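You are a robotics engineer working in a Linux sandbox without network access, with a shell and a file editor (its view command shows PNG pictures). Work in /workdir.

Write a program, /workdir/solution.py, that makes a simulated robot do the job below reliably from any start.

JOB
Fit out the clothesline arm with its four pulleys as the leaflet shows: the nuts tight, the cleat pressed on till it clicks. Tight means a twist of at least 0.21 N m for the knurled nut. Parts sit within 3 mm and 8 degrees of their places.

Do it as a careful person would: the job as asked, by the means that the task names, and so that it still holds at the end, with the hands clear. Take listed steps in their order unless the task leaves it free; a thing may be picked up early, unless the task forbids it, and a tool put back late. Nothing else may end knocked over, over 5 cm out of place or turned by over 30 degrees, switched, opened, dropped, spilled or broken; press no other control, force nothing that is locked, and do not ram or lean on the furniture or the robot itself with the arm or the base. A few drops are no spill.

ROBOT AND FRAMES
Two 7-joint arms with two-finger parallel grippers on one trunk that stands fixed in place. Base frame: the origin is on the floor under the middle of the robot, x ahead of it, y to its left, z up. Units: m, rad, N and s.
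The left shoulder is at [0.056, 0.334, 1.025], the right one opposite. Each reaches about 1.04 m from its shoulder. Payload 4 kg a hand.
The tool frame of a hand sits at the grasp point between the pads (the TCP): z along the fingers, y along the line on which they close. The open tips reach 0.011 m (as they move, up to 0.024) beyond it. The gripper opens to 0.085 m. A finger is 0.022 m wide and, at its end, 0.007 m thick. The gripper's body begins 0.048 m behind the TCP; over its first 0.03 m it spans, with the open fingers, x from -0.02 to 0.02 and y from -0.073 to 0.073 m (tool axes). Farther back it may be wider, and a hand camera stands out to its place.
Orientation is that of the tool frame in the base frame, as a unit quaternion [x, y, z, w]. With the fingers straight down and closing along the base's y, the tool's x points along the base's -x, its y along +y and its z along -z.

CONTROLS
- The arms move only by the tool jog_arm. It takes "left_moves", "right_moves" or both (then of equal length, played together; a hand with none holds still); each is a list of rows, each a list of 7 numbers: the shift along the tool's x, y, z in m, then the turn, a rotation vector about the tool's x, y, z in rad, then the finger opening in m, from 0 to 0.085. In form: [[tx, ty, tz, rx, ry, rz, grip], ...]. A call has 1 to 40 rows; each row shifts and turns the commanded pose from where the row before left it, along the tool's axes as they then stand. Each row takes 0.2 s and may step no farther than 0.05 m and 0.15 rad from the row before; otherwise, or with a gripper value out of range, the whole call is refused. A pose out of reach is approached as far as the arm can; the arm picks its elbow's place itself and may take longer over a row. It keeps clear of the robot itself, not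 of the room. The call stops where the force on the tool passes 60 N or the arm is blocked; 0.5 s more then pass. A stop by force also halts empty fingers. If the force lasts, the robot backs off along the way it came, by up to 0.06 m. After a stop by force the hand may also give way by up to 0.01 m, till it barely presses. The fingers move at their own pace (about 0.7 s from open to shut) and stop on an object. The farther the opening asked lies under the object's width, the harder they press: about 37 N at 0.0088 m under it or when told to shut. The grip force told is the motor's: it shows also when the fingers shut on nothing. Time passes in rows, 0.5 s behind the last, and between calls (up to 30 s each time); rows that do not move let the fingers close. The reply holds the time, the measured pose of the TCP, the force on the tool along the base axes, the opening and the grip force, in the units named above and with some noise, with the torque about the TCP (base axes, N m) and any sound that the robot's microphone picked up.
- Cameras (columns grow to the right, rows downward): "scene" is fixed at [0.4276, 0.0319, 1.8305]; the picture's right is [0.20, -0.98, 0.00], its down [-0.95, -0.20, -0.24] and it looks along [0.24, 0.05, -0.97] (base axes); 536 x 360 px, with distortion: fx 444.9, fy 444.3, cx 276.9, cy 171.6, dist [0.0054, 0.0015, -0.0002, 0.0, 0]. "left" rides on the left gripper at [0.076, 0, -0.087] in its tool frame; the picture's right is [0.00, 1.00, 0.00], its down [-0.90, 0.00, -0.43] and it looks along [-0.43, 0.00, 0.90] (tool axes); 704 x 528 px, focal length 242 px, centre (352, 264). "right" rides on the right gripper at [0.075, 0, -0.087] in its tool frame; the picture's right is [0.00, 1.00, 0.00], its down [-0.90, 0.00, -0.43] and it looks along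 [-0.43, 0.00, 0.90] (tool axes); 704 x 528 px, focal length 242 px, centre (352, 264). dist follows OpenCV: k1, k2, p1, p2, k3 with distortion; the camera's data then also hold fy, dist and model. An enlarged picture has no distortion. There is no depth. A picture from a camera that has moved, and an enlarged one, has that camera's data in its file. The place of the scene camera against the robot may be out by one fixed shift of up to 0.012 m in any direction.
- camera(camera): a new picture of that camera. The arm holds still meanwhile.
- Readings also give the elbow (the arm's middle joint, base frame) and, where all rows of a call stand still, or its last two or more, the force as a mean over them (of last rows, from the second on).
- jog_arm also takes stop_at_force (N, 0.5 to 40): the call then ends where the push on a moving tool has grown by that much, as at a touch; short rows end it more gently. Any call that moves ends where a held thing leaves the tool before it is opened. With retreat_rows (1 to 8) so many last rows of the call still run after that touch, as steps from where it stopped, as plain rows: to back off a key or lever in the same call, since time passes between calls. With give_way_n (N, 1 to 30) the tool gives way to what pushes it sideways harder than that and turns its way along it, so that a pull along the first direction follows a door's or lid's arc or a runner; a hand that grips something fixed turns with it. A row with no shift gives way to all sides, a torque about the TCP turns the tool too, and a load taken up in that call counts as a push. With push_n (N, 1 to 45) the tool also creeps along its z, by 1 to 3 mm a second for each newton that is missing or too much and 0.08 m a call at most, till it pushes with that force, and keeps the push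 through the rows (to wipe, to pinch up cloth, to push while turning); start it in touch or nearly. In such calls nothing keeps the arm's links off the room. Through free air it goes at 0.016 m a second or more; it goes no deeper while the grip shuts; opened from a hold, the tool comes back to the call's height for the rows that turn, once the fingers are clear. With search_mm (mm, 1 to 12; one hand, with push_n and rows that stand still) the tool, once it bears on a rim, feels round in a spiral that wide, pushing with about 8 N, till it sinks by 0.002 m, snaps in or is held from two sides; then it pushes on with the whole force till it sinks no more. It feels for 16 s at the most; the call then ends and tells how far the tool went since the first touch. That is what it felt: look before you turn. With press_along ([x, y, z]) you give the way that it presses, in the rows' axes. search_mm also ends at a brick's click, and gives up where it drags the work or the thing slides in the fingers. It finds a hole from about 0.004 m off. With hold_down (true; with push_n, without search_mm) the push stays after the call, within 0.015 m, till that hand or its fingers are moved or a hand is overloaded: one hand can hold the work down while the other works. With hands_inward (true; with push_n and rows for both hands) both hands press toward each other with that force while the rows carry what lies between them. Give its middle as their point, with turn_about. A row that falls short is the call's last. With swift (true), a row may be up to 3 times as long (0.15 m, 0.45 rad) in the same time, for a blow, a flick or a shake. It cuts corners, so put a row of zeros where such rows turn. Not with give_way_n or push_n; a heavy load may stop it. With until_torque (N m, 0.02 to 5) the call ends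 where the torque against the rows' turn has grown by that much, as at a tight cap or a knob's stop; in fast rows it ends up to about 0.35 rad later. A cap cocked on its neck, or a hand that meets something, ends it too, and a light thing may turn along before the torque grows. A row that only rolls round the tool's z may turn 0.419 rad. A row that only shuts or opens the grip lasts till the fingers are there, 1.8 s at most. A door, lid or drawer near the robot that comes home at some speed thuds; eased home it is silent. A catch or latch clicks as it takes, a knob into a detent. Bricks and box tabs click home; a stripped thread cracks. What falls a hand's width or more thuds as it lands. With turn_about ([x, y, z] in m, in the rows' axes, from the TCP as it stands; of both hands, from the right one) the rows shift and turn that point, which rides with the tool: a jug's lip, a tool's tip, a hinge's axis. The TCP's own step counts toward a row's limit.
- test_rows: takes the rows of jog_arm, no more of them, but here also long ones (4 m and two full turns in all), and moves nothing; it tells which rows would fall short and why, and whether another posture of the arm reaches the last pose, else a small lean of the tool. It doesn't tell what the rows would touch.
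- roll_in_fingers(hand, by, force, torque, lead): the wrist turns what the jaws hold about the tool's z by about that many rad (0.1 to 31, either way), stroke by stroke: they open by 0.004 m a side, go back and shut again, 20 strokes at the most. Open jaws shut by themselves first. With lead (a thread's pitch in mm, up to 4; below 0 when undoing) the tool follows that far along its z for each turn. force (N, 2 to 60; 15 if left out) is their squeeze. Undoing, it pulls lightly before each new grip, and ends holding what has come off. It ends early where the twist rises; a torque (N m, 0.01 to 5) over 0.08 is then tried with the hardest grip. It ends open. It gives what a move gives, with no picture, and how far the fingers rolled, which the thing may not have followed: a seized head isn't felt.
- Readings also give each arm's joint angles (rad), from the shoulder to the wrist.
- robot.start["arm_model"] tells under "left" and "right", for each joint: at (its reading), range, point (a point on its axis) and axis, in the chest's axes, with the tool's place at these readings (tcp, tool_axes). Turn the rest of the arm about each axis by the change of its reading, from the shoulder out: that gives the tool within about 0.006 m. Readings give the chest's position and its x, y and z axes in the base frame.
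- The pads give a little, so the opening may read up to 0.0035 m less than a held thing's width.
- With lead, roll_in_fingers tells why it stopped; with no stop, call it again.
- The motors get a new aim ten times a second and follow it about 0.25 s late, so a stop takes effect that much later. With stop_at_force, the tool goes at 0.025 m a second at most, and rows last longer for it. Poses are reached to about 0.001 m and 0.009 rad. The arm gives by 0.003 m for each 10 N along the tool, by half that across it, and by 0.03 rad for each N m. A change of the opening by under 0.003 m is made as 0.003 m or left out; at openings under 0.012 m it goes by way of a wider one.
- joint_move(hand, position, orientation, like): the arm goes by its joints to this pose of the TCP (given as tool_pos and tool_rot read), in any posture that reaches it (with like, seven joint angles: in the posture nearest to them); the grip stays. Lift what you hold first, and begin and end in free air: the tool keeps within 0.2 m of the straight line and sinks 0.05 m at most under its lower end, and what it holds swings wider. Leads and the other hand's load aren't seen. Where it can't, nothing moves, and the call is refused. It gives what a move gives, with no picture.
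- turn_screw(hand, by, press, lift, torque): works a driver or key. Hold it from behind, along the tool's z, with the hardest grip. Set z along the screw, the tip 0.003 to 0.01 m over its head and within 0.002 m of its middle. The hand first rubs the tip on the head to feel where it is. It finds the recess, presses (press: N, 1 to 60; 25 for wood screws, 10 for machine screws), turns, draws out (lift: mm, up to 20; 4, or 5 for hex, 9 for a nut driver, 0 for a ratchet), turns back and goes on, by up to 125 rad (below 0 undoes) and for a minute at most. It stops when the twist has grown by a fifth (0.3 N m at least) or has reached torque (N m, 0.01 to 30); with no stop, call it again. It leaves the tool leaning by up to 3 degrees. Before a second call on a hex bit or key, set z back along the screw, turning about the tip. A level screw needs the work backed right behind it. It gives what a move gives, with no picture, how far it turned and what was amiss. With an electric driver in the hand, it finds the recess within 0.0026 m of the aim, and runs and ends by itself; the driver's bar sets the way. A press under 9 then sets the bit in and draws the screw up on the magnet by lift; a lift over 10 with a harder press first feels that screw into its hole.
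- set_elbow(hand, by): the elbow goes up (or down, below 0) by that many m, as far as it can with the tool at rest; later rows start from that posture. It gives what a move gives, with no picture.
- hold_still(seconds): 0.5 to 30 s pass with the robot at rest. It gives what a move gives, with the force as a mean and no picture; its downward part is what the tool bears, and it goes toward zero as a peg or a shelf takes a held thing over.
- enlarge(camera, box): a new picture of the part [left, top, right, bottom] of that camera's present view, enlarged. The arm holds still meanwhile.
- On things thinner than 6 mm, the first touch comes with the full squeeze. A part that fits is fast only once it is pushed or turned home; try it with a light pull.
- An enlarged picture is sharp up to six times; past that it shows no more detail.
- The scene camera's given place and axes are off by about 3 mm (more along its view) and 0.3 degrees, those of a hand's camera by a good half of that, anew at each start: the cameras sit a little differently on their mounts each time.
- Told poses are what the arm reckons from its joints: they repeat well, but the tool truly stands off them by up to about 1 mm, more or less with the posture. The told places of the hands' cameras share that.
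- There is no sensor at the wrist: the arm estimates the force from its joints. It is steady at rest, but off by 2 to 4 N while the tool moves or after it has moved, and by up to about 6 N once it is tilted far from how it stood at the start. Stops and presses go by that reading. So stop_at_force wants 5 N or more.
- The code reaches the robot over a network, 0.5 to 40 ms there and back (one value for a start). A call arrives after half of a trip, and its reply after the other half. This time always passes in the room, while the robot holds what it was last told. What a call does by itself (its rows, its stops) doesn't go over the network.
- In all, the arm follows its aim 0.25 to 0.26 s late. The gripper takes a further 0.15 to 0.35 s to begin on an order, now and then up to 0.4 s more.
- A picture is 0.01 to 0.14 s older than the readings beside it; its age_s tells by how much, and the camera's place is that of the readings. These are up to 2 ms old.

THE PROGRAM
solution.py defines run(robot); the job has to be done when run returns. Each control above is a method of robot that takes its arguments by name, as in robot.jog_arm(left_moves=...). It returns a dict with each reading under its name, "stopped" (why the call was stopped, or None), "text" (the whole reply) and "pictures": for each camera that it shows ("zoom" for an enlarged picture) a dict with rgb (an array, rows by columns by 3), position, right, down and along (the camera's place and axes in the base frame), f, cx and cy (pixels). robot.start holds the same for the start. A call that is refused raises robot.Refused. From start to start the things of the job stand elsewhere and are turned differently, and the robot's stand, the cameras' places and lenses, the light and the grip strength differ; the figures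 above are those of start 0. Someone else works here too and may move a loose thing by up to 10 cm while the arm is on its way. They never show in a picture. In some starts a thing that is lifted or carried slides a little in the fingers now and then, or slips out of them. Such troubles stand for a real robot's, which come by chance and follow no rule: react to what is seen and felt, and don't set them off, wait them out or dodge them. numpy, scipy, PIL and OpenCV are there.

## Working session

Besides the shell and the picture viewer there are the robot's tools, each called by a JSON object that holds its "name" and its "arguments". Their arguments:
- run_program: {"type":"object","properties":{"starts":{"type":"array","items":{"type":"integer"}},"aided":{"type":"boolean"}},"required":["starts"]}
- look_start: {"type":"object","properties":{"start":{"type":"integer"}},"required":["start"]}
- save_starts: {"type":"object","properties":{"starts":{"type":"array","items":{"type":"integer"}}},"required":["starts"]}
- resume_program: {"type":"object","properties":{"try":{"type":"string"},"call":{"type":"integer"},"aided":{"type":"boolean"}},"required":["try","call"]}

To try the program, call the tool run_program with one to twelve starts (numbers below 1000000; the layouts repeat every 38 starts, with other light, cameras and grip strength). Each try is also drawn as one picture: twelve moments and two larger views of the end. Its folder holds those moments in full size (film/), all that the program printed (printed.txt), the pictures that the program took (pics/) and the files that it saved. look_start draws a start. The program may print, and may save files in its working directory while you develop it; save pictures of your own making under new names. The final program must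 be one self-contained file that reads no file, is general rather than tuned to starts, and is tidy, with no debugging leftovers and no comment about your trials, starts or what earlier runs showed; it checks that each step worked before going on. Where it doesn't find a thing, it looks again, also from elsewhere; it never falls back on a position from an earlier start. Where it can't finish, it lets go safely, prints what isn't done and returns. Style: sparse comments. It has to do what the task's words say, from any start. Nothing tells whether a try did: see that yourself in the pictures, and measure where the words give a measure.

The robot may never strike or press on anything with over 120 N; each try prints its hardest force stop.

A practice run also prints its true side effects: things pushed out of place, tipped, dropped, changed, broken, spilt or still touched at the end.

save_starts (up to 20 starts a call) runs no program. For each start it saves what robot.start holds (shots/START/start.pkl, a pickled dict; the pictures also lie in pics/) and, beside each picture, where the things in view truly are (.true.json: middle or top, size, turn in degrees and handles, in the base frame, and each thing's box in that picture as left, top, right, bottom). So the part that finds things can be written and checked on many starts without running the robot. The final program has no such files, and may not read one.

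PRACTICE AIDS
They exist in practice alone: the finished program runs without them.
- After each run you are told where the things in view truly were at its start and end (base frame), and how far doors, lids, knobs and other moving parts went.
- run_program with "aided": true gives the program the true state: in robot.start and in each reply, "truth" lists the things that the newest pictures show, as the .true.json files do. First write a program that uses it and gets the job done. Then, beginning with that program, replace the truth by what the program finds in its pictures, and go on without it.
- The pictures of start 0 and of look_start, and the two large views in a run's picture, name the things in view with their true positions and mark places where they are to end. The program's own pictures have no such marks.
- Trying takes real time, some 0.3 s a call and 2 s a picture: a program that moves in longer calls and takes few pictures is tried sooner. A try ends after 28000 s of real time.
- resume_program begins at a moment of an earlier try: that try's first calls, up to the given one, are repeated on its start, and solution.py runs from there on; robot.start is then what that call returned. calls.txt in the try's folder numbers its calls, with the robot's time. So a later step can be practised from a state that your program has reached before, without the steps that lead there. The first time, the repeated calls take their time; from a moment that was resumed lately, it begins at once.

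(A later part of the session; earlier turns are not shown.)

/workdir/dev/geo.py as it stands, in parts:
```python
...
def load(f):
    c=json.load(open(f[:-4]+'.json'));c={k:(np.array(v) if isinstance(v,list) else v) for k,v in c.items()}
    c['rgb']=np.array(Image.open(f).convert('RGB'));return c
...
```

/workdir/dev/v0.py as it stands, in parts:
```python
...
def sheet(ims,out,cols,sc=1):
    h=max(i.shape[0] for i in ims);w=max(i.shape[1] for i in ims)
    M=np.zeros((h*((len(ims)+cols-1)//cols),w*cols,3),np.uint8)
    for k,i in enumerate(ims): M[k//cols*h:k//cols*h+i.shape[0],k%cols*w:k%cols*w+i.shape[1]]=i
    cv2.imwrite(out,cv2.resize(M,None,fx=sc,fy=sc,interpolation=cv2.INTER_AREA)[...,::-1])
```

```bash
cd /workdir; cat dev/base1.py; cat dev/t5.py; cat dev/t1.py; cat solution.py | tail -40
```

```text
import numpy as np, pickle
from scipy.spatial.transform import Rotation as Rot
np.set_printoptions(precision=4,suppress=True,linewidth=200)
def axes(a,t=0):
    ca,sa,ct,st=np.cos(a),np.sin(a),np.cos(t),np.sin(t)
    return np.array([[ca*ct,sa,ca*st],[sa*ct,-ca,sa*st],[st,0,-ct]])
def tip(w):
    return 0.011+np.sqrt(0.0575**2-(0.037-(0.085-w)/2)**2)-0.044
class H:
    def __init__(s,robot,side):
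        s.r=robot;s.side=side;s.sg=1 if side=='left' else -1;s.a=None;s.upd(robot.start)
        s.g=min(0.085,s.w)
    def upd(s,r):
        s.last=r
        s.p=np.array(r[s.side+'_tool_pos']);s.R=Rot.from_quat(r[s.side+'_tool_rot']).as_matrix()
        s.w=r[s.side+'_grip_width'];s.f=np.array(r[s.side+'_ft_force']);s.tq=np.array(r[s.side+'_ft_torque']);s.q=np.array(r[s.side+'_joint angles'])
        a=np.arctan2(s.R[0,1],-s.R[1,1]);ref=-s.sg*s.q[6]
        s.a=ref+(a-ref+np.pi)%(2*np.pi)-np.pi
        s.t=np.arctan2(s.R[2,0],-s.R[2,2])
    def rows(s,p,a,t,step=0.04,g=None):
        g=s.g if g is None else g
        d=np.array(p)-s.p
        n=max(1,int(np.ceil(max(np.linalg.norm(d)/step,np.hypot(a-s.a,t-s.t)/0.13))))
        out=[];Rc=s.R
        for i in range(1,n+1):
            Rn=axes(s.a+(a-s.a)*i/n,s.t+(t-s.t)*i/n)
            out.append([*(Rc.T@d/n),*Rot.from_matrix(Rc.T@Rn).as_rotvec(),g]);Rc=Rn
        return [[float(v) for v in r] for r in out]
    def jog(s,rows,**k):
        for i in range(0,len(rows),40):
            r=s.r.jog_arm(**{s.side+'_moves':rows[i:i+40]},**k);s.upd(r)
        s.g=rows[-1][6]
        return r
    def extra(s,r):
        return [l for l in r['text'].split('\n') if not l.startswith(('left_','right_','chest','clock'))]
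    def go(s,p,a=None,t=None,step=0.04,g=None,**k):
        a=s.a if a is None else a;t=s.t if t is None else t
        r=s.jog(s.rows(p,a,t,step,g),**k)
        print(s.side,'go',np.round(p,4),'err',np.round((s.p-p)*1e3,1),'rot',np.round(Rot.from_matrix(s.R@axes(a,t).T).as_rotvec(),3),'F',s.f,s.tq,'w',s.w,r['stopped'],r['clock'],'q',np.round(s.q,2),s.extra(r))
        return r
    def grip(s,g):
        r=s.jog([[0,0,0,0,0,0,g]]);print(s.side,'grip',g,s.w,r[s.side+'_gripper_force'],s.p,s.f,r['clock']);return r
    def still(s,t=0.5):
        r=s.r.hold_still(seconds=t);s.upd(r);print(s.side,'still',s.p,s.f,s.tq,s.w);return r
    def zoom(s,P,half):
        pos=s.p+s.R@[0.076,0,-0.087];al=s.R@[-0.43,0,0.903];dn=s.R@[-0.903,0,-0.43];ri=s.R[:,1]
        d=np.array(P)-pos;z=d@al
        u=352+241.7*(d@ri)/z;v=264+241.7*(d@dn)/z
        h=half*241.7/z
        box=[max(0,int(u-h*4/3)),max(0,int(v-h)),min(704,int(u+h*4/3)),min(528,int(v+h))]
        return s.r.enlarge(camera=s.side,box=box)
import pickle,sys,glob,time
from p1_vision import *
from v0 import sheet
np.set_printoptions(precision=2,suppress=True,linewidth=200)
M=np.array([[0,-.9026,-.4304],[1,0,0],[0,-.4304,.9026]])
def view(e): return View(e['pic'],e['p']+e['R']@[.0755,0,-.087],e['R']@M)
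for s in (1,3,6,7,9,10,11,14,15,17,18,19):
    log=pickle.load(open(f'../runs/006_start{s}/log.pkl','rb'))
    t0=time.time();txt=''
    for e in log:
        if e['tag']!='mid': continue
        v=view(e);c=np.array([0.61,e['p'][1],0]);span=(0.25,0.37)
        for k in PARTS:
            top=at_height(c,TRAY_FLOOR-MM+k.height)
            f=match(v,k,top,span,MM,all_yaws(k,np.radians(4)),count=12)
            good=[round(t.score*100) for t in f if right_colour(v,t)][:6];bad=[round(t.score*100) for t in f if not right_colour(v,t)][:1]
            if (e['side']=='left')==(k in(BUSH,PULLEY)): txt+=f' {k.name} {good} x{bad}'
            elif good and good[0]>15: txt+=f' (wrong side {k.name} {good[:2]})'
        tr=match(v,TRAY,at_height(c,TABLE+TRAY.height),span,2*MM,all_yaws(TRAY,np.radians(1.5)),count=2)
        txt+=f' tray {[round(t.score*100) for t in tr]}'
    print(s,txt,round(time.time()-t0,1))
import pickle,sys
from v0 import *
log=pickle.load(open('../runs/005_start0/log.pkl','rb'))
ims=[]
for tag,c0,r,r2,dz in(('nut',[0.648,-0.165,0.762],0.00425,0.0126,0),('cal',[0.669,0.436,0.757],0.0073,0.027,0)):
    O=[]
    for e in log:
        if e['tag']!=tag: continue
        v=View(e['pic']);c=np.array(c0)
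        if tag=='nut':
            c=fit(v,*circle(r),c,(0,1),(0.004,0.003,0.002))[0]
        else:
            c=fit(v,*circle(r),c,(0,1),(0.005,0.003,0.002))[0]
        P,T=circle(r);c,q,n,w,f=fit(v,P,T,c,(0,1,2),(0.001,0.0005))
        P2,T2=circle(r2,dz);c2,q2,n2,w2,f2=fit(v,P2,T2,c,(0,1,2),(0.0008,0.0005,0.0003))
        print(c*1e3,np.std(f),c2*1e3,np.std(f2))
        im=v.rgb.copy()
        for p in np.r_[q,q2]: cv2.circle(im,(int(p[0]+.5),int(p[1]+.5)),2,(255,0,0),-1)
        ims.append(im)
        if np.std(f)<1: O.append((e,v,(q,n,w),(q2,n2,w2)))
    if not O: continue
    for mode in('told','toldB','tool'):
        def cam(e,v,x):
            if mode[:4]=='told':
                R=Rot.from_rotvec(x[11:14]*(mode=='toldB')).as_matrix()@v.rot@Rot.from_rotvec(x[3:6]).as_matrix();return v.pos+e['R']@x[:3],R
            M=np.array([[0,-.9026,-.4304],[1,0,0],[0,-.4304,.9026]])
            return e['p']+e['R']@(x[:3]+[.0755,0,-.087]),e['R']@M@Rot.from_rotvec(x[3:6]).as_matrix()
        def res(x,split=False):
            out=[]
            for e,v,a,b in O:
                u=View.__new__(View);u.f,u.c=v.f,v.c;u.pos,u.rot=cam(e,v,x);o=[]
                for (q,n,w),rr,k in((a,x[9],1),(b,x[10],0.5)):
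                    o.append(k*w*np.sum((u.project(circle(rr,x[14]*(k<1))[0]+x[6:9])-q)*n,1)/v.f*np.linalg.norm(u.pos-x[6:9])*1e3)
                out.append(np.concatenate(o))
            return out if split else np.concatenate(out+[x[11:]*10])
        x0=np.r_[np.zeros(6),c0,r,r2,0,0,0,0]
        o=optimize.least_squares(res,x0,x_scale=1e-3,loss='soft_l1',f_scale=0.1);print(mode,o.x*1e3,[round(float(np.sqrt(np.mean(r[:60]**2))),2) for r in res(o.x,1)])
sheet(ims,'/tmp/a.png',6,0.4)
            Rn=axes(s.a+(a-s.a)*i/n,s.t+(t-s.t)*i/n)
            out.append([*(Rc.T@d/n),*Rot.from_matrix(Rc.T@Rn).as_rotvec(),g]);Rc=Rn
        return [[float(v) for v in r] for r in out]
    def jog(s,rows,**k):
        for i in range(0,len(rows),40):
            r=s.r.jog_arm(**{s.side+'_moves':rows[i:i+40]},**k);s.upd(r)
        s.g=rows[-1][6]
        return r
    def extra(s,r):
        return [l for l in r['text'].split('\n') if not l.startswith(('left_','right_','chest','clock'))]
    def go(s,p,a=None,t=None,step=0.04,g=None,**k):
        a=s.a if a is None else a;t=s.t if t is None else t
        r=s.jog(s.rows(p,a,t,step,g),**k)
        print(s.side,'go',np.round(p,4),'err',np.round((s.p-p)*1e3,1),'rot',np.round(Rot.from_matrix(s.R@axes(a,t).T).as_rotvec(),3),'F',s.f,s.tq,'w',s.w,r['stopped'],r['clock'],'q',np.round(s.q,2),s.extra(r))
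        return r
    def grip(s,g):
        r=s.jog([[0,0,0,0,0,0,g]]);print(s.side,'grip',g,s.w,r[s.side+'_gripper_force'],s.p,s.f,r['clock']);return r
    def still(s,t=0.5):
        r=s.r.hold_still(seconds=t);s.upd(r);print(s.side,'still',s.p,s.f,s.tq,s.w);return r
    def zoom(s,P,half):
        pos=s.p+s.R@[0.076,0,-0.087];al=s.R@[-0.43,0,0.903];dn=s.R@[-0.903,0,-0.43];ri=s.R[:,1]
        d=np.array(P)-pos;z=d@al
        u=352+241.7*(d@ri)/z;v=264+241.7*(d@dn)/z
        h=half*241.7/z
        box=[max(0,int(u-h*4/3)),max(0,int(v-h)),min(704,int(u+h*4/3)),min(528,int(v+h))]
        return s.r.enlarge(camera=s.side,box=box)
def run(robot):
    import io,contextlib
    L=H(robot,'left');R=H(robot,'right')
    log=[]
    def snap(h,box,tag):
        r=robot.enlarge(camera=h.side,box=box) if box else robot.camera(camera=h.side)
        c=list(r['pictures'].values())[0]
        log.append(dict(tag=tag,side=h.side,p=h.p,R=h.R,q=h.q,pic=c,truth=r.get('truth')))
    with contextlib.redirect_stdout(io.StringIO()):
        for h,y in((L,0.30),(R,-0.24)):
            h.go([0.44,y,1.05],0,0.35)
        for h in (L,R):
            snap(h,None,'full');snap(h,[150,0,554,303],'mid')
    pickle.dump(log,open('log.pkl','wb'))
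```

```bash
cd /workdir; ls start0/pics runs/005_start0 runs/005_start0/pics | head -100; cat runs/005_start0/printed.txt | tail -30 | cut -c1-250; cat dev/v0.py | tail -20; cat shots/0/pics/*.true.json | head -60
```

```text
runs/005_start0:
calls.txt
film
film.png
log.pkl
pics
printed.txt
solution.py

runs/005_start0/pics:
000_left.json
000_left.png
000_right.json
000_right.png
000_scene.json
000_scene.png
008_zoom.json
008_zoom.png
011_zoom.json
011_zoom.png
015_zoom.json
015_zoom.png
018_zoom.json
018_zoom.png
022_zoom.json
022_zoom.png
026_zoom.json
026_zoom.png
029_zoom.json
029_zoom.png
033_zoom.json
033_zoom.png
036_zoom.json
036_zoom.png
040_zoom.json
040_zoom.png
043_zoom.json
043_zoom.png
047_zoom.json
047_zoom.png
050_zoom.json
050_zoom.png
054_zoom.json
054_zoom.png
057_zoom.json
057_zoom.png
060_zoom.json
060_zoom.png
063_zoom.json
063_zoom.png
065_zoom.json
065_zoom.png
069_zoom.json
069_zoom.png
071_zoom.json
071_zoom.png
075_zoom.json
075_zoom.png
077_zoom.json
077_zoom.png
080_zoom.json
080_zoom.png
083_zoom.json
083_zoom.png
086_zoom.json
086_zoom.png
088_zoom.json
088_zoom.png
092_zoom.json
092_zoom.png
094_zoom.json
094_zoom.png
097_zoom.json
097_zoom.png
099_zoom.json
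099_zoom.png
103_zoom.json
103_zoom.png
105_zoom.json
105_zoom.png
108_left.json
108_left.png
111_zoom.json
111_zoom.png
116_zoom.json
116_zoom.png
119_zoom.json
119_zoom.png
123_zoom.json
123_zoom.png
126_zoom.json
126_zoom.png
130_zoom.json
130_zoom.png
133_zoom.json
133_zoom.png
137_zoom.json
137_zoom.png
140_zoom.json
140_zoom.png
left go [0.7073 0.2437 0.838 ] err [ 0.3  0.7 -0.1] rot [-0.002  0.004 -0.001] F [ 0.6 -1.2 -0.6] [0.23 0.14 0.07] w 0.0853 None 75.9 q [ 0.03  1.03 -0.28  0.88  0.25  1.26  1.25] ["left joints allow a turn about the tool's z of: [2.094, -4.712]"]
left go [0.6748 0.2088 0.838 ] err [-0.1  1.4 -0.7] rot [-0.001  0.001  0.004] F [-0.3 -0.3 -0.4] [ 0.34  0.03 -0.01] w 0.0853 None 80.9 q [ 0.41  0.71  0.25  1.72 -0.15  0.24 -0.13] ["left joints allow a turn about the tool's z of: [4.363, -3.84]"]
left go [0.6706 0.1289 0.838 ] err [-0.5  0.8 -0. ] rot [ 0.002 -0.006  0.   ] F [-0.9 -1.  -0.9] [ 0.23  0.04 -0.1 ] w 0.0853 None 84.6 q [ 0.37  0.97  0.13  0.97 -0.12  1.2  -0.25] ["left joints allow a turn about the tool's z of: [3.665, -3.142]"]
left go [0.6734 0.1426 0.838 ] err [ 0.1 -0.5  0.4] rot [-0.002  0.002  0.003] F [-1.8 -3.1 -0.2] [ 0.37 -0.12  0.14] w 0.0853 None 88.0 q [ 0.21  0.73 -0.09  1.66 -0.04  0.26  0.18] ["left joints allow a turn about the tool's z of: [3.84, -4.189]"]
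left go [0.6692 0.0627 0.838 ] err [0.5 0.3 0.4] rot [ 0.006 -0.    -0.   ] F [-1.3 -0.2  0.1] [ 0.19 -0.08  0.02] w 0.0853 None 91.0 q [ 0.44  0.83  0.04  1.32 -0.03  0.69  0.01] ["left joints allow a turn about the tool's z of: [3.665, -3.665]"]
left go [ 0.6665 -0.0141  0.838 ] err [ 0.7  1.1 -0. ] rot [0.005 0.    0.001] F [-1.  -1.5 -0.8] [ 0.27 -0.09  0.08] w 0.0853 None 93.8 q [ 0.53  0.82  0.03  1.44 -0.01  0.38 -0.01] ["left joints allow a turn about the tool's z of: [3.84, -3.84]"]
left go [ 0.6629 -0.0378  0.838 ] err [-0.1  0.1 -0. ] rot [-0.002 -0.002  0.002] F [-0.9 -2.5  0.7] [0.36 0.   0.26] w 0.0853 None 97.5 q [ 0.99  0.98  0.58  1.21 -0.13  0.71 -0.83] ["left joints allow a turn about the tool's z of: [4.538, -2.793]"]
left go [0.623 0.079 0.938] err [-0.3  0.1 -0.3] rot [-0.007  0.002  0.005] F [-0.4 -2.7 -0.7] [ 0.56 -0.05  0.21] w 0.0853 None 100.8 q [ 0.79  0.59  0.43  1.54 -0.08  0.65 -0.43] ["left joints allow a turn about the tool's z of: [4.189, -3.316]"]
left go [0.45 0.4  1.  ] err [-0.1  0.2  0.2] rot [-0.005  0.002  0.003] F [-0.4 -2.2  0.1] [0.42 0.15 0.06] w 0.0853 None 105.4 q [ 0.24 -0.01  0.52  2.14 -0.2   0.6   0.41] ["left joints allow a turn about the tool's z of: [2.618, -3.316]"]
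right go [ 0.648 -0.166  0.815] err [ 0.3 -1.6 -1.2] rot [-0.004 -0.005 -0.004] F [ 1.2 -1.6 -2.5] [ 0.12  0.18 -0.03] w 0.0853 None 110.1 q [ 0.46  0.94  0.4   1.18 -0.36  1.09 -2.25] ["right joints allow a turn about the tool's z of: [1.047, -6.109
right go [ 0.648 -0.166  0.815] err [ 0.6 -0.4  0.7] rot [-0.002  0.004  0.006] F [ 0.7 -1.6 -1.3] [ 0.19  0.24 -0.04] w 0.0853 None 113.4 q [ 0.34  0.93  0.15  1.15 -0.13  1.08 -1.28] ["right joints allow a turn about the tool's z of: [2.094, -4.887
right go [ 0.648 -0.166  0.815] err [ 0.6  0.4 -0.8] rot [ 0.002 -0.002  0.   ] F [-0.1 -0.5 -0.8] [ 0.06  0.21 -0.13] w 0.0853 None 116.8 q [ 0.22  0.93 -0.11  1.15  0.1   1.06 -0.34] ["right joints allow a turn about the tool's z of: [3.316, -3.84]
right go [ 0.648 -0.166  0.815] err [-0.5 -0.2 -0.6] rot [-0.001  0.002  0.001] F [ 0.7  0.2 -0.9] [-0.12  0.13 -0.05] w 0.0853 None 120.0 q [ 0.1   0.96 -0.36  1.15  0.34  1.09  0.62] ["right joints allow a turn about the tool's z of: [4.363, -2.793
right go [ 0.648 -0.166  0.815] err [-0.9 -0.7 -0.3] rot [ 0.003 -0.004  0.006] F [ 0.3 -0.2 -1.4] [0.05 0.1  0.14] w 0.0853 None 123.4 q [-0.01  1.01 -0.63  1.15  0.58  1.14  1.58] ["right joints allow a turn about the tool's z of: [5.411, -1.745]"]
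right go [ 0.648 -0.166  0.815] err [ 0.1 -0.1 -0.2] rot [ 0.004  0.003 -0.001] F [ 0.3 -1.  -1.8] [-0.19 -0.11 -0.04] w 0.0853 None 128.5 q [ 0.52  0.74  0.26  1.78 -0.03  0.18 -0.34] ["right joints allow a turn about the tool's z of: [3.84, -4.538]
right go [ 0.648 -0.166  0.815] err [0.3 0.1 0.5] rot [-0.001 -0.005 -0.008] F [-0.7 -1.9 -0.6] [ 0.1  -0.07 -0.08] w 0.0853 None 131.6 q [ 0.93  1.06  0.87  1.33 -0.3   0.9  -1.27] ["right joints allow a turn about the tool's z of: [2.269, -5.061]"]
right go [ 0.648 -0.166  0.815] err [ 0.6 -0.2  0.8] rot [-0.004  0.003 -0.004] F [ 1.2  0.2 -1.1] [-0.31  0.07  0.06] w 0.0853 None 136.5 q [-0.33  0.93 -0.71  1.6   0.35  0.46  0.65] ["right joints allow a turn about the tool's z of: [4.887, -2.967
right go [ 0.648 -0.166  0.815] err [-0.5  0.1 -0.4] rot [-0.003 -0.001  0.005] F [ 2.   0.1 -1.5] [0.2  0.59 0.13] w 0.0853 None 140.0 q [ 0.19  1.21 -0.18  0.58  0.09  1.65 -0.29] ["right joints allow a turn about the tool's z of: [2.967, -3.491]"]
right go [ 0.648 -0.166  0.87 ] err [-0.7 -0.1  0.5] rot [ 0.    -0.002 -0.004] F [ 0.4 -0.7 -0.6] [ 0.12  0.17 -0.03] w 0.0853 None 142.3 q [ 0.19  0.87 -0.17  1.1   0.14  1.18 -0.36] ["right joints allow a turn about the tool's z of: [3.142, -3.84]
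right go [ 0.715  -0.213   0.8225] err [ 1.2 -0.3  0.5] rot [ 0.004 -0.001  0.001] F [-0.6 -1.9  0. ] [-0.11 -0.17 -0.08] w 0.0853 None 144.7 q [ 0.12  0.81 -0.17  1.57  0.67  0.35 -0.79] ["right joints allow a turn about the tool's z of: [3.665, -4.
right go [ 0.715  -0.213   0.8225] err [-0.1 -0.3 -0.1] rot [-0.001 -0.001  0.001] F [ 1.5 -1.2 -1.9] [ 0.05  0.21 -0.08] w 0.0853 None 148.8 q [-0.07  1.18 -0.82  0.81  0.77  1.37  1.07] ["right joints allow a turn about the tool's z of: [4.538, -2.
right go [ 0.715  -0.213   0.8225] err [-0.5  0.2  0. ] rot [ 0.004 -0.004 -0.008] F [ 0.6  0.4 -1.4] [-0.06  0.13  0.07] w 0.0853 None 155.3 q [ 0.08  1.08 -0.29  0.83  0.27  1.25 -1.88] ["right joints allow a turn about the tool's z of: [1.396, -5.
right go [ 0.715  -0.213   0.8225] err [-0.6  0.1 -0.4] rot [-0.004  0.004  0.006] F [0.  0.9 0. ] [-0.18 -0.03 -0.1 ] w 0.0853 None 159.4 q [-0.    1.13 -0.56  0.81  0.52  1.32 -0.4 ] ["right joints allow a turn about the tool's z of: [2.967, -3.665
right go [ 0.594 -0.251  0.818] err [-0.1 -0.4 -0.6] rot [ 0.004 -0.003  0.001] F [-0.9 -0.7 -0.7] [-0.01 -0.27 -0.12] w 0.0853 None 162.8 q [ 0.32  0.62  0.18  2.04  1.11 -0.01 -1.32] ["right joints allow a turn about the tool's z of: [5.76, -6.283]
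right go [ 0.594 -0.251  0.818] err [-0.4 -0.6  1.1] rot [-0.003  0.     0.002] F [ 1.3 -0.3 -1.2] [0.   0.23 0.09] w 0.0853 None 167.1 q [-0.39  1.09 -1.12  1.45  1.    1.24  0.72] ["right joints allow a turn about the tool's z of: [5.236, -2.443]"]
right go [ 0.594 -0.251  0.818] err [-0.4 -0.3 -1.3] rot [ 0.003 -0.003  0.002] F [ 0.8 -1.  -0.1] [ 0.18  0.2  -0.03] w 0.0853 None 173.6 q [-0.11  0.83 -0.45  1.47  0.41  0.93 -2.02] ["right joints allow a turn about the tool's z of: [2.094, -5.585
right go [ 0.594 -0.251  0.818] err [-0.3 -0.7 -0.6] rot [-0.006  0.    -0.004] F [ 0.2 -1.5 -1.6] [-0.03  0.06 -0.14] w 0.0853 None 177.7 q [-0.28  0.95 -0.83  1.45  0.75  1.08 -0.7 ] ["right joints allow a turn about the tool's z of: [3.665, -4.014
right go [ 0.6594 -0.0858  0.828 ] err [-0.1  0.3 -0.3] rot [-0.004  0.007  0.001] F [-0.4 -1.4 -0.2] [-0.11 -0.18  0.13] w 0.0853 None 180.2 q [ 0.2   0.85 -0.5   1.58  1.18  0.64 -1.4 ] ["right joints allow a turn about the tool's z of: [3.491, -4.
right go [ 0.6943 -0.1208  0.828 ] err [-0.4 -0.9  0.2] rot [0.004 0.004 0.004] F [ 0.3 -0.4 -1.3] [-0.16  0.24  0.08] w 0.0853 None 184.4 q [ 0.02  1.28 -1.17  0.78  1.08  1.51  0.85] ["right joints allow a turn about the tool's z of: [4.189, -2.269
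right go [ 0.6594 -0.0858  0.828 ] err [0.5 0.2 0.6] rot [-0.006 -0.006 -0.006] F [ 0.8 -0.9 -0.4] [-0.01  0.14 -0.03] w 0.0853 None 188.5 q [ 0.07  1.18 -0.99  0.92  0.91  1.39 -0.82] ["right joints allow a turn about the tool's z of: [2.967, -3.84]
    g=np.linalg.norm(prof[:,2:]-prof[:,:-2],axis=2)
    i=np.argmax((g*np.exp(-0.5*(s[1:-1]/k)**2))[:,1:-1],1)+1;r=np.arange(len(P))
    a,b,c=g[r,i-1],g[r,i],g[r,i+1]
    off=s[1:-1][i]+np.clip(0.5*(a-c)/np.minimum(a-2*b+c,-1e-6),-1,1)
    return uv+off[:,None]*n,n,b
def fit(v,P,T,c,free=(0,1),reaches=(0.002,0.001,0.0005)):
    c=np.array(c,float);free=list(free)
    for reach in reaches:
        q,n,w=edges(v,P+c,T,reach);w=np.minimum(w/np.median(w),1)
        def res(x):
            d=c.copy();d[free]+=x;return w*np.sum((v.project(P+d)-q)*n,1)
        o=optimize.least_squares(res,np.zeros(len(free)),loss='cauchy',x_scale=1e-3,f_scale=max(0.5,reach*1500))
        c[free]+=o.x
    return c,q,n,w,o.fun
def cat(*m): return np.vstack([a for a,b in m]),np.vstack([b for a,b in m])
def sheet(ims,out,cols,sc=1):
    h=max(i.shape[0] for i in ims);w=max(i.shape[1] for i in ims)
    M=np.zeros((h*((len(ims)+cols-1)//cols),w*cols,3),np.uint8)
    for k,i in enumerate(ims): M[k//cols*h:k//cols*h+i.shape[0],k%cols*w:k%cols*w+i.shape[1]]=i
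    cv2.imwrite(out,cv2.resize(M,None,fx=sc,fy=sc,interpolation=cv2.INTER_AREA)[...,::-1])
{"time_s": 0.0, "things": [{"name": "clothesline arm", "centre": [0.703, 0.079, 0.77], "size": [0.37, 0.09, 0.06], "yaw": -93.0, "tilt": 0, "foot_top_z": [0.74, 0.8], "box": [132, 315, 336, 376]}, {"name": "pulley bush", "centre": [0.613, 0.486, 0.753], "size": [0.022, 0.022, 0.019], "yaw": -86.0, "tilt": 0, "foot_top_z": [0.744, 0.763], "box": [454, 287, 468, 301]}, {"name": "line pulley", "centre": [0.771, 0.467, 0.751], "size": [0.054, 0.054, 0.015], "yaw": -86.0, "tilt": 0, "foot_top_z": [0.744, 0.759], "box": [423, 348, 452, 373]}, {"name": "line guard", "centre": [0.731, -0.159, 0.758], "size": [0.024, 0.065, 0.029], "yaw": -85.0, "tilt": 0, "foot_top_z": [0.744, 0.773], "box": [94, 329, 136, 366]}, {"name": "pulley bush", "centre": [0.617, 0.432, 0.753], "size": [0.022, 0.022, 0.019], "yaw": -86.0, "tilt": 0, "foot_top_z": [0.744, 0.763], "box": [423, 289, 436, 303]}, {"name": "line pulley", "centre": [0.778, 0.367, 0.751], "size": [0.054, 0.054, 0.015], "yaw": -86.0, "tilt": 0, "foot_top_z": [0.744, 0.759], "box": [374, 351, 401, 376]}, {"name": "line guard", "centre": [0.735, -0.213, 0.758], "size": [0.024, 0.065, 0.029], "yaw": -85.0, "tilt": 0, "foot_top_z": [0.744, 0.773], "box": [65, 331, 106, 368]}, {"name": "pulley bush", "centre": [0.621, 0.378, 0.753], "size": [0.022, 0.022, 0.019], "yaw": -86.0, "tilt": 0, "foot_top_z": [0.744, 0.763], "box": [392, 291, 405, 305]}, {"name": "line pulley", "centre": [0.685, 0.46, 0.751], "size": [0.054, 0.054, 0.015], "yaw": -86.0, "tilt": 0, "foot_top_z": [0.744, 0.759], "box": [425, 313, 442, 341]}, {"name": "line guard", "centre": [0.739, -0.267, 0.758], "size": [0.024, 0.065, 0.029], "yaw": -85.0, "tilt": 0, "foot_top_z": [0.744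, 0.773], "box": [37, 333, 80, 370]}, {"name": "pulley bush", "centre": [0.625, 0.324, 0.753], "size": [0.022, 0.022, 0.019], "yaw": -86.0, "tilt": 0, "foot_top_z": [0.744, 0.763], "box": [362, 292, 374, 307]}, {"name": "line pulley", "centre": [0.692, 0.361, 0.751], "size": [0.054, 0.054, 0.015], "yaw": -86.0, "tilt": 0, "foot_top_z": [0.744, 0.759], "box": [372, 316, 402, 344]}, {"name": "line guard", "centre": [0.744, -0.32, 0.758], "size": [0.024, 0.065, 0.029], "yaw": -85.0, "tilt": 0, "foot_top_z": [0.744, 0.773], "box": [10, 334, 53, 371]}, {"name": "knurled nut", "centre": [0.648, -0.166, 0.752], "size": [0.028, 0.028, 0.016], "yaw": -85.0, "tilt": 0, "foot_top_z": [0.744, 0.76], "box": [84, 303, 106, 319]}, {"name": "knurled nut", "centre": [0.652, -0.219, 0.752], "size": [0.028, 0.028, 0.016], "yaw": -85.0, "tilt": 0, "foot_top_z": [0.744, 0.76], "box": [54, 305, 78, 321]}, {"name": "knurled nut", "centre": [0.657, -0.273, 0.752], "size": [0.028, 0.028, 0.016], "yaw": -85.0, "tilt": 0, "foot_top_z": [0.744, 0.76], "box": [25, 307, 50, 323]}]}{"time_s": 0.0, "things": [{"name": "clothesline arm", "centre": [0.703, 0.079, 0.77], "size": [0.37, 0.09, 0.06], "yaw": -93.0, "tilt": 0, "foot_top_z": [0.74, 0.8], "box": [350, 311, 560, 369]}, {"name": "pulley bush", "centre": [0.613, 0.486, 0.753], "size": [0.022, 0.022, 0.019], "yaw": -86.0, "tilt": 0, "foot_top_z": [0.744, 0.763], "box": [658, 284, 681, 298]}, {"name": "line pulley", "centre": [0.771, 0.467, 0.751], "size": [0.054, 0.054, 0.015], "yaw": -86.0, "tilt": 0, "foot_top_z": [0.744, 0.759], "box": [602, 343, 636, 366]}, {"name": "line guard", "centre": [0.731, -0.159, 0.758], "size": [0.024, 0.065, 0.029], "yaw": -85.0, "tilt": 0, "foot_top_z": [0.744, 0.773], "box": [315, 325, 333, 360]}, {"name": "pulley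 bush", "centre": [0.617, 0.432, 0.753], "size": [0.022, 0.022, 0.019], "yaw": -86.0, "tilt": 0, "foot_top_z": [0.744, 0.763], "box": [628, 286, 650, 300]}, {"name": "line pulley", "centre": [0.778, 0.367, 0.751], "size": [0.054, 0.054, 0.015], "yaw": -86.0, "tilt": 0, "foot_top_z": [0.744, 0.759], "box": [555, 345, 587, 369]}, {"name": "line guard", "centre": [0.735, -0.213, 0.758], "size": [0.024, 0.065, 0.029], "yaw": -85.0, "tilt": 0, "foot_top_z": [0.744, 0.773], "box": [288, 327, 308, 362]}, {"name": "pulley bush", "centre": [0.621, 0.378, 0.753], "size": [0.022, 0.022, 0.019], "yaw": -86.0, "tilt": 0, "foot_top_z": [0.744, 0.763], "box": [599, 288, 619, 302]}, {"name": "line pulley", "centre": [0.685, 0.46, 0.751], "size": [0.054, 0.054, 0.015], "yaw": -86.0, "tilt": 0, "foot_top_z": [0.744, 0.759], "box": [618, 309, 655, 335]}, {"name": "line guard", "centre": [0.739, -0.267, 0.758], "size": [0.024, 0.065, 0.029], "yaw": -85.0, "tilt": 0, "foot_top_z": [0.744, 0.773], "box": [263, 328, 283, 363]}, {"name": "pulley bush", "centre": [0.625, 0.324, 0.753], "size": [0.022, 0.022, 0.019], "yaw": -86.0, "tilt": 0, "foot_top_z": [0.744, 0.763], "box": [570, 290, 589, 303]}, {"name": "line pulley", "centre": [0.692, 0.361, 0.751], "size": [0.054, 0.054, 0.015], "yaw": -86.0, "tilt": 0, "foot_top_z": [0.744, 0.759], "box": [567, 313, 602, 338]}, {"name": "line guard", "centre": [0.744, -0.32, 0.758], "size": [0.024, 0.065, 0.029], "yaw": -85.0, "tilt": 0, "foot_top_z": [0.744, 0.773]}, {"name": "knurled nut", "centre": [0.648, -0.166, 0.752], "size": [0.028, 0.028, 0.016], "yaw": -85.0, "tilt": 0, "foot_top_z": [0.744, 0.76], "box": [311, 300, 327, 315]}, {"name": "knurled nut", "centre": [0.652, -0.219, 0.752], "size": [0.028, 0.028, 0.016], "yaw": -85.0, "tilt": 0, "foot_top_z":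 [0.744, 0.76], "box": [283, 302, 299, 317]}, {"name": "knurled nut", "centre": [0.657, -0.273, 0.752], "size": [0.028, 0.028, 0.016], "yaw": -85.0, "tilt": 0, "foot_top_z": [0.744, 0.76], "box": [265, 304, 271, 317]}]}{"time_s": 0.0, "things": [{"name": "clothesline arm", "centre": [0.703, 0.079, 0.77], "size": [0.37, 0.09, 0.06], "yaw": -93.0, "tilt": 0, "foot_top_z": [0.74, 0.8], "box": [202, 127, 357, 198]}, {"name": "pulley bush", "centre": [0.613, 0.486, 0.753], "size": [0.022, 0.022, 0.019], "yaw": -86.0, "tilt": 0, "foot_top_z": [0.744, 0.763], "box": [110, 166, 119, 174]}, {"name": "line pulley", "centre": [0.771, 0.467, 0.751], "size": [0.054, 0.054, 0.015], "yaw": -86.0, "tilt": 0, "foot_top_z": [0.744, 0.759], "box": [128, 102, 150, 123]}, {"name": "line guard", "centre": [0.731, -0.159, 0.758], "size": [0.024, 0.065, 0.029], "yaw": -85.0, "tilt": 0, "foot_top_z": [0.744, 0.773], "box": [372, 161, 385, 190]}, {"name": "pulley bush", "centre": [0.617, 0.432, 0.753], "size": [0.022, 0.022, 0.019], "yaw": -86.0, "tilt": 0, "foot_top_z": [0.744, 0.763], "box": [131, 168, 140, 178]}, {"name": "line pulley", "centre": [0.778, 0.367, 0.751], "size": [0.054, 0.054, 0.015], "yaw": -86.0, "tilt": 0, "foot_top_z": [0.744, 0.759], "box": [166, 106, 189, 128]}, {"name": "line guard", "centre": [0.735, -0.213, 0.758], "size": [0.024, 0.065, 0.029], "yaw": -85.0, "tilt": 0, "foot_top_z": [0.744, 0.773], "box": [393, 163, 408, 193]}, {"name": "pulley bush", "centre": [0.621, 0.378, 0.753], "size": [0.022, 0.022, 0.019], "yaw": -86.0, "tilt": 0, "foot_top_z": [0.744, 0.763], "box": [152, 172, 162, 180]}, {"name": "line pulley", "centre": [0.685, 0.46, 0.751], "size": [0.054, 0.054, 0.015], "yaw": -86.0, "tilt": 0, "foot_top_z": [0.744, 0.759], "box": [120, 133, 144, 155]}, {"name":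 "line guard", "centre": [0.739, -0.267, 0.758], "size": [0.024, 0.065, 0.029], "yaw": -85.0, "tilt": 0, "foot_top_z": [0.744, 0.773], "box": [415, 167, 430, 195]}, {"name": "pulley bush", "centre": [0.625, 0.324, 0.753], "size": [0.022, 0.022, 0.019], "yaw": -86.0, "tilt": 0, "foot_top_z": [0.744, 0.763], "box": [174, 174, 183, 183]}, {"name": "line pulley", "centre": [0.692, 0.361, 0.751], "size": [0.054, 0.054, 0.015], "yaw": -86.0, "tilt": 0, "foot_top_z": [0.744, 0.759], "box": [160, 139, 182, 161]}, {"name": "line guard", "centre": [0.744, -0.32, 0.758], "size": [0.024, 0.065, 0.029], "yaw": -85.0, "tilt": 0, "foot_top_z": [0.744, 0.773], "box": [437, 169, 453, 198]}, {"name": "knurled nut", "centre": [0.648, -0.166, 0.752], "size": [0.028, 0.028, 0.016], "yaw": -85.0, "tilt": 0, "foot_top_z": [0.744, 0.76], "box": [369, 203, 382, 215]}, {"name": "knurled nut", "centre": [0.652, -0.219, 0.752], "size": [0.028, 0.028, 0.016], "yaw": -85.0, "tilt": 0, "foot_top_z": [0.744, 0.76], "box": [391, 205, 404, 217]}, {"name": "knurled nut", "centre": [0.657, -0.273, 0.752], "size": [0.028, 0.028, 0.016], "yaw": -85.0, "tilt": 0, "foot_top_z": [0.744, 0.76], "box": [414, 208, 427, 221]}]}
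```

View /workdir/start0/pics/000_scene.png

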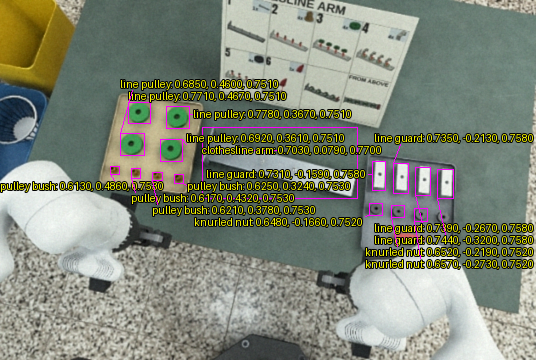

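```bash
cd /workdir/dev; cat > /tmp/s1.py <<'E'
import pickle,sys
sys.path.insert(0,'/workdir/dev')
from v0 import sheet
log=pickle.load(open('/workdir/runs/005_start0/log.pkl','rb'))
print([(i,e['tag']) for i,e in enumerate(log)])
seen={}
ims=[]
for e in log:
    seen[e['tag']]=seen.get(e['tag'],0)+1
    if seen[e['tag']]<=2 and e['tag']!='cal': ims.append(e['pic']['rgb'])
sheet(ims,'/tmp/a.png',5,0.5)
E
python3 /tmp/s1.py; ls /workdir/pics | head; ls /workdir/runs/00[234]*/pics | head -40
```

```text
[(0, 'cal'), (1, 'cal'), (2, 'cal'), (3, 'cal'), (4, 'cal'), (5, 'cal'), (6, 'cal'), (7, 'cal'), (8, 'cal'), (9, 'cal'), (10, 'cal'), (11, 'bush'), (12, 'bush'), (13, 'bush'), (14, 'stud'), (15, 'studz'), (16, 'stud'), (17, 'studz'), (18, 'stud'), (19, 'studz'), (20, 'stud'), (21, 'studz'), (22, 'stud'), (23, 'studz'), (24, 'stud'), (25, 'studz'), (26, 'stud'), (27, 'studz'), (28, 'stud'), (29, 'studz'), (30, 'stud'), (31, 'studz'), (32, 'arm'), (33, 'armz'), (34, 'nut'), (35, 'nut'), (36, 'nut'), (37, 'nut'), (38, 'nut'), (39, 'nut'), (40, 'nut'), (41, 'nut'), (42, 'nut'), (43, 'nut'), (44, 'guard'), (45, 'guard'), (46, 'guard'), (47, 'guard'), (48, 'cleat'), (49, 'cleat'), (50, 'cleat'), (51, 'cleat'), (52, 'peg'), (53, 'peg'), (54, 'peg')]
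/workdir/runs/002_start0/pics:
000_left.json
000_left.png
000_right.json
000_right.png
000_scene.json
000_scene.png
001_zoom.json
001_zoom.png
002_zoom.json
002_zoom.png
003_zoom.json
003_zoom.png
004_zoom.json
004_zoom.png
005_zoom.json
005_zoom.png
006_zoom.json
006_zoom.png
007_zoom.json
007_zoom.png
008_zoom.json
008_zoom.png

/workdir/runs/003_start0/pics:
000_left.json
000_left.png
000_right.json
000_right.png
000_scene.json
000_scene.png
002_left.json
002_left.png
003_zoom.json
003_zoom.png
004_left.json
004_left.png
005_zoom.json
005_zoom.png
008_left.json
```

View /tmp/a.png

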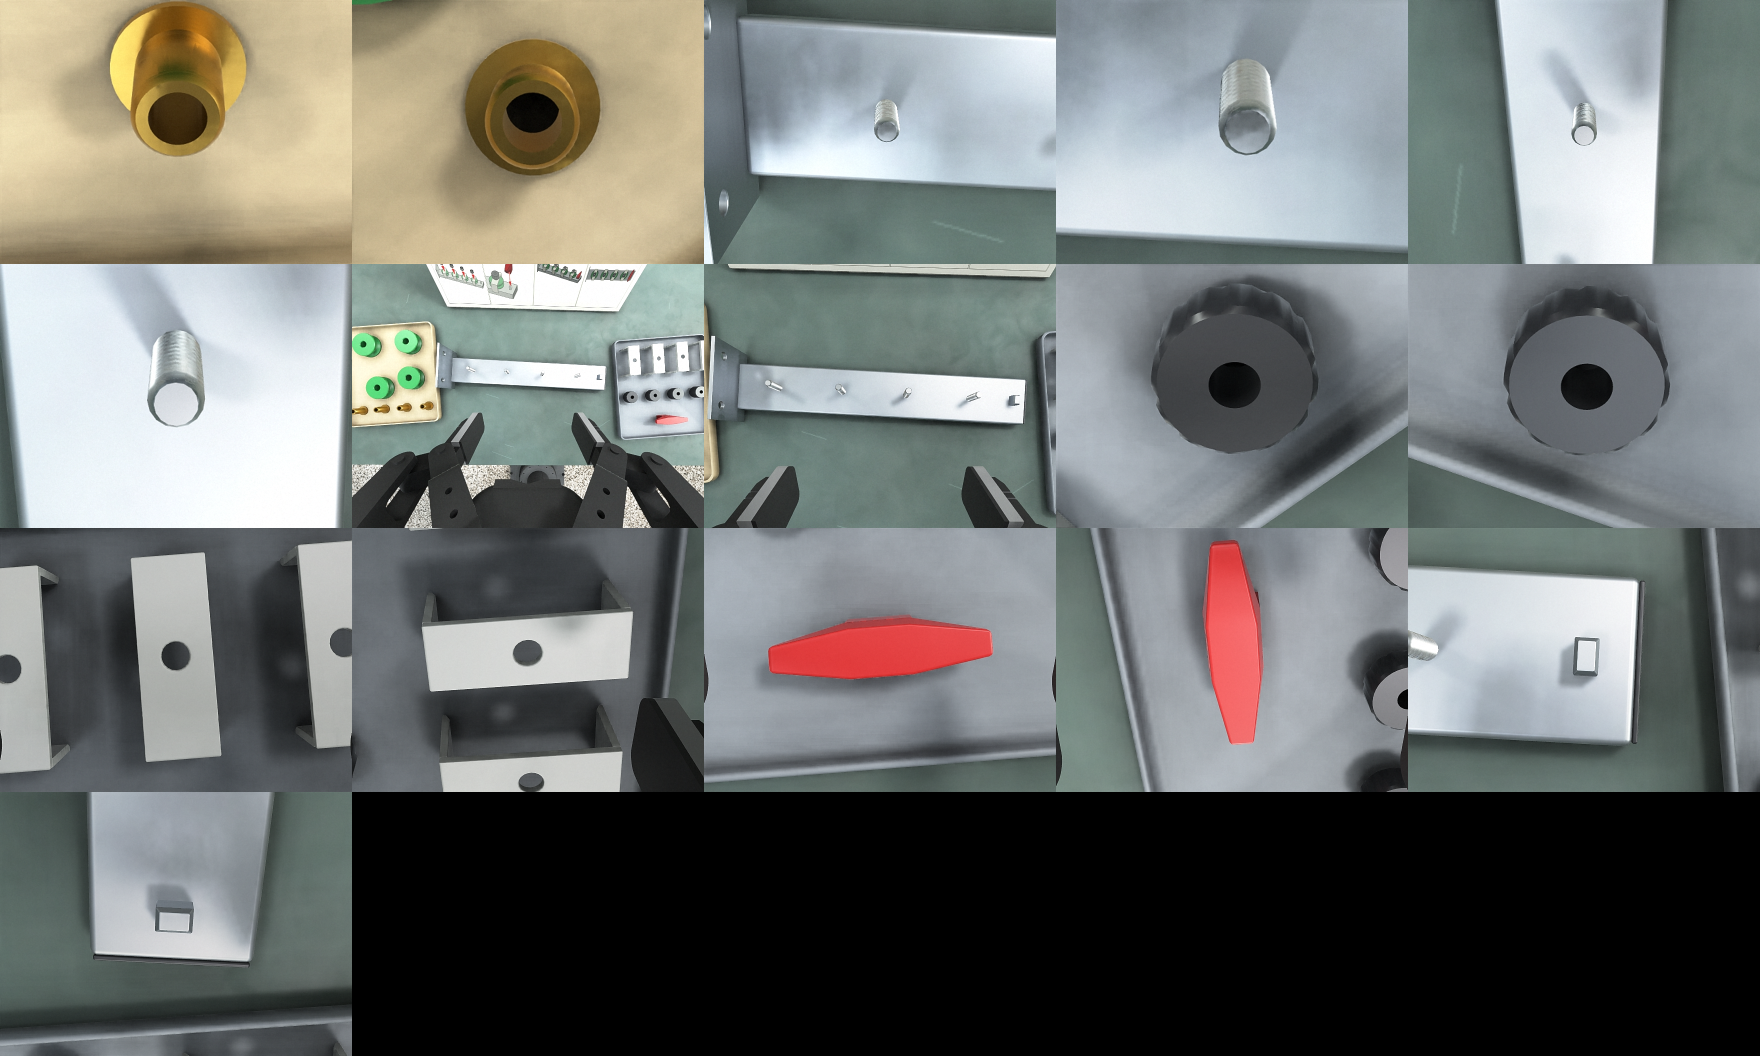

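```bash
cd /workdir/dev; cat > /tmp/s1.py <<'E'
import pickle,sys
sys.path.insert(0,'/workdir/dev')
from v0 import sheet
ims=[]
for s in (1,3,6,7,9,10,11,14,15,17,18,19):
    log=pickle.load(open(f'../runs/006_start{s}/log.pkl','rb'))
    ims+=[e['pic']['rgb'] for e in log if e['tag']=='mid']
sheet(ims,'/tmp/a.png',6,0.46)
E
python3 /tmp/s1.py
```

```text
(no output)
```

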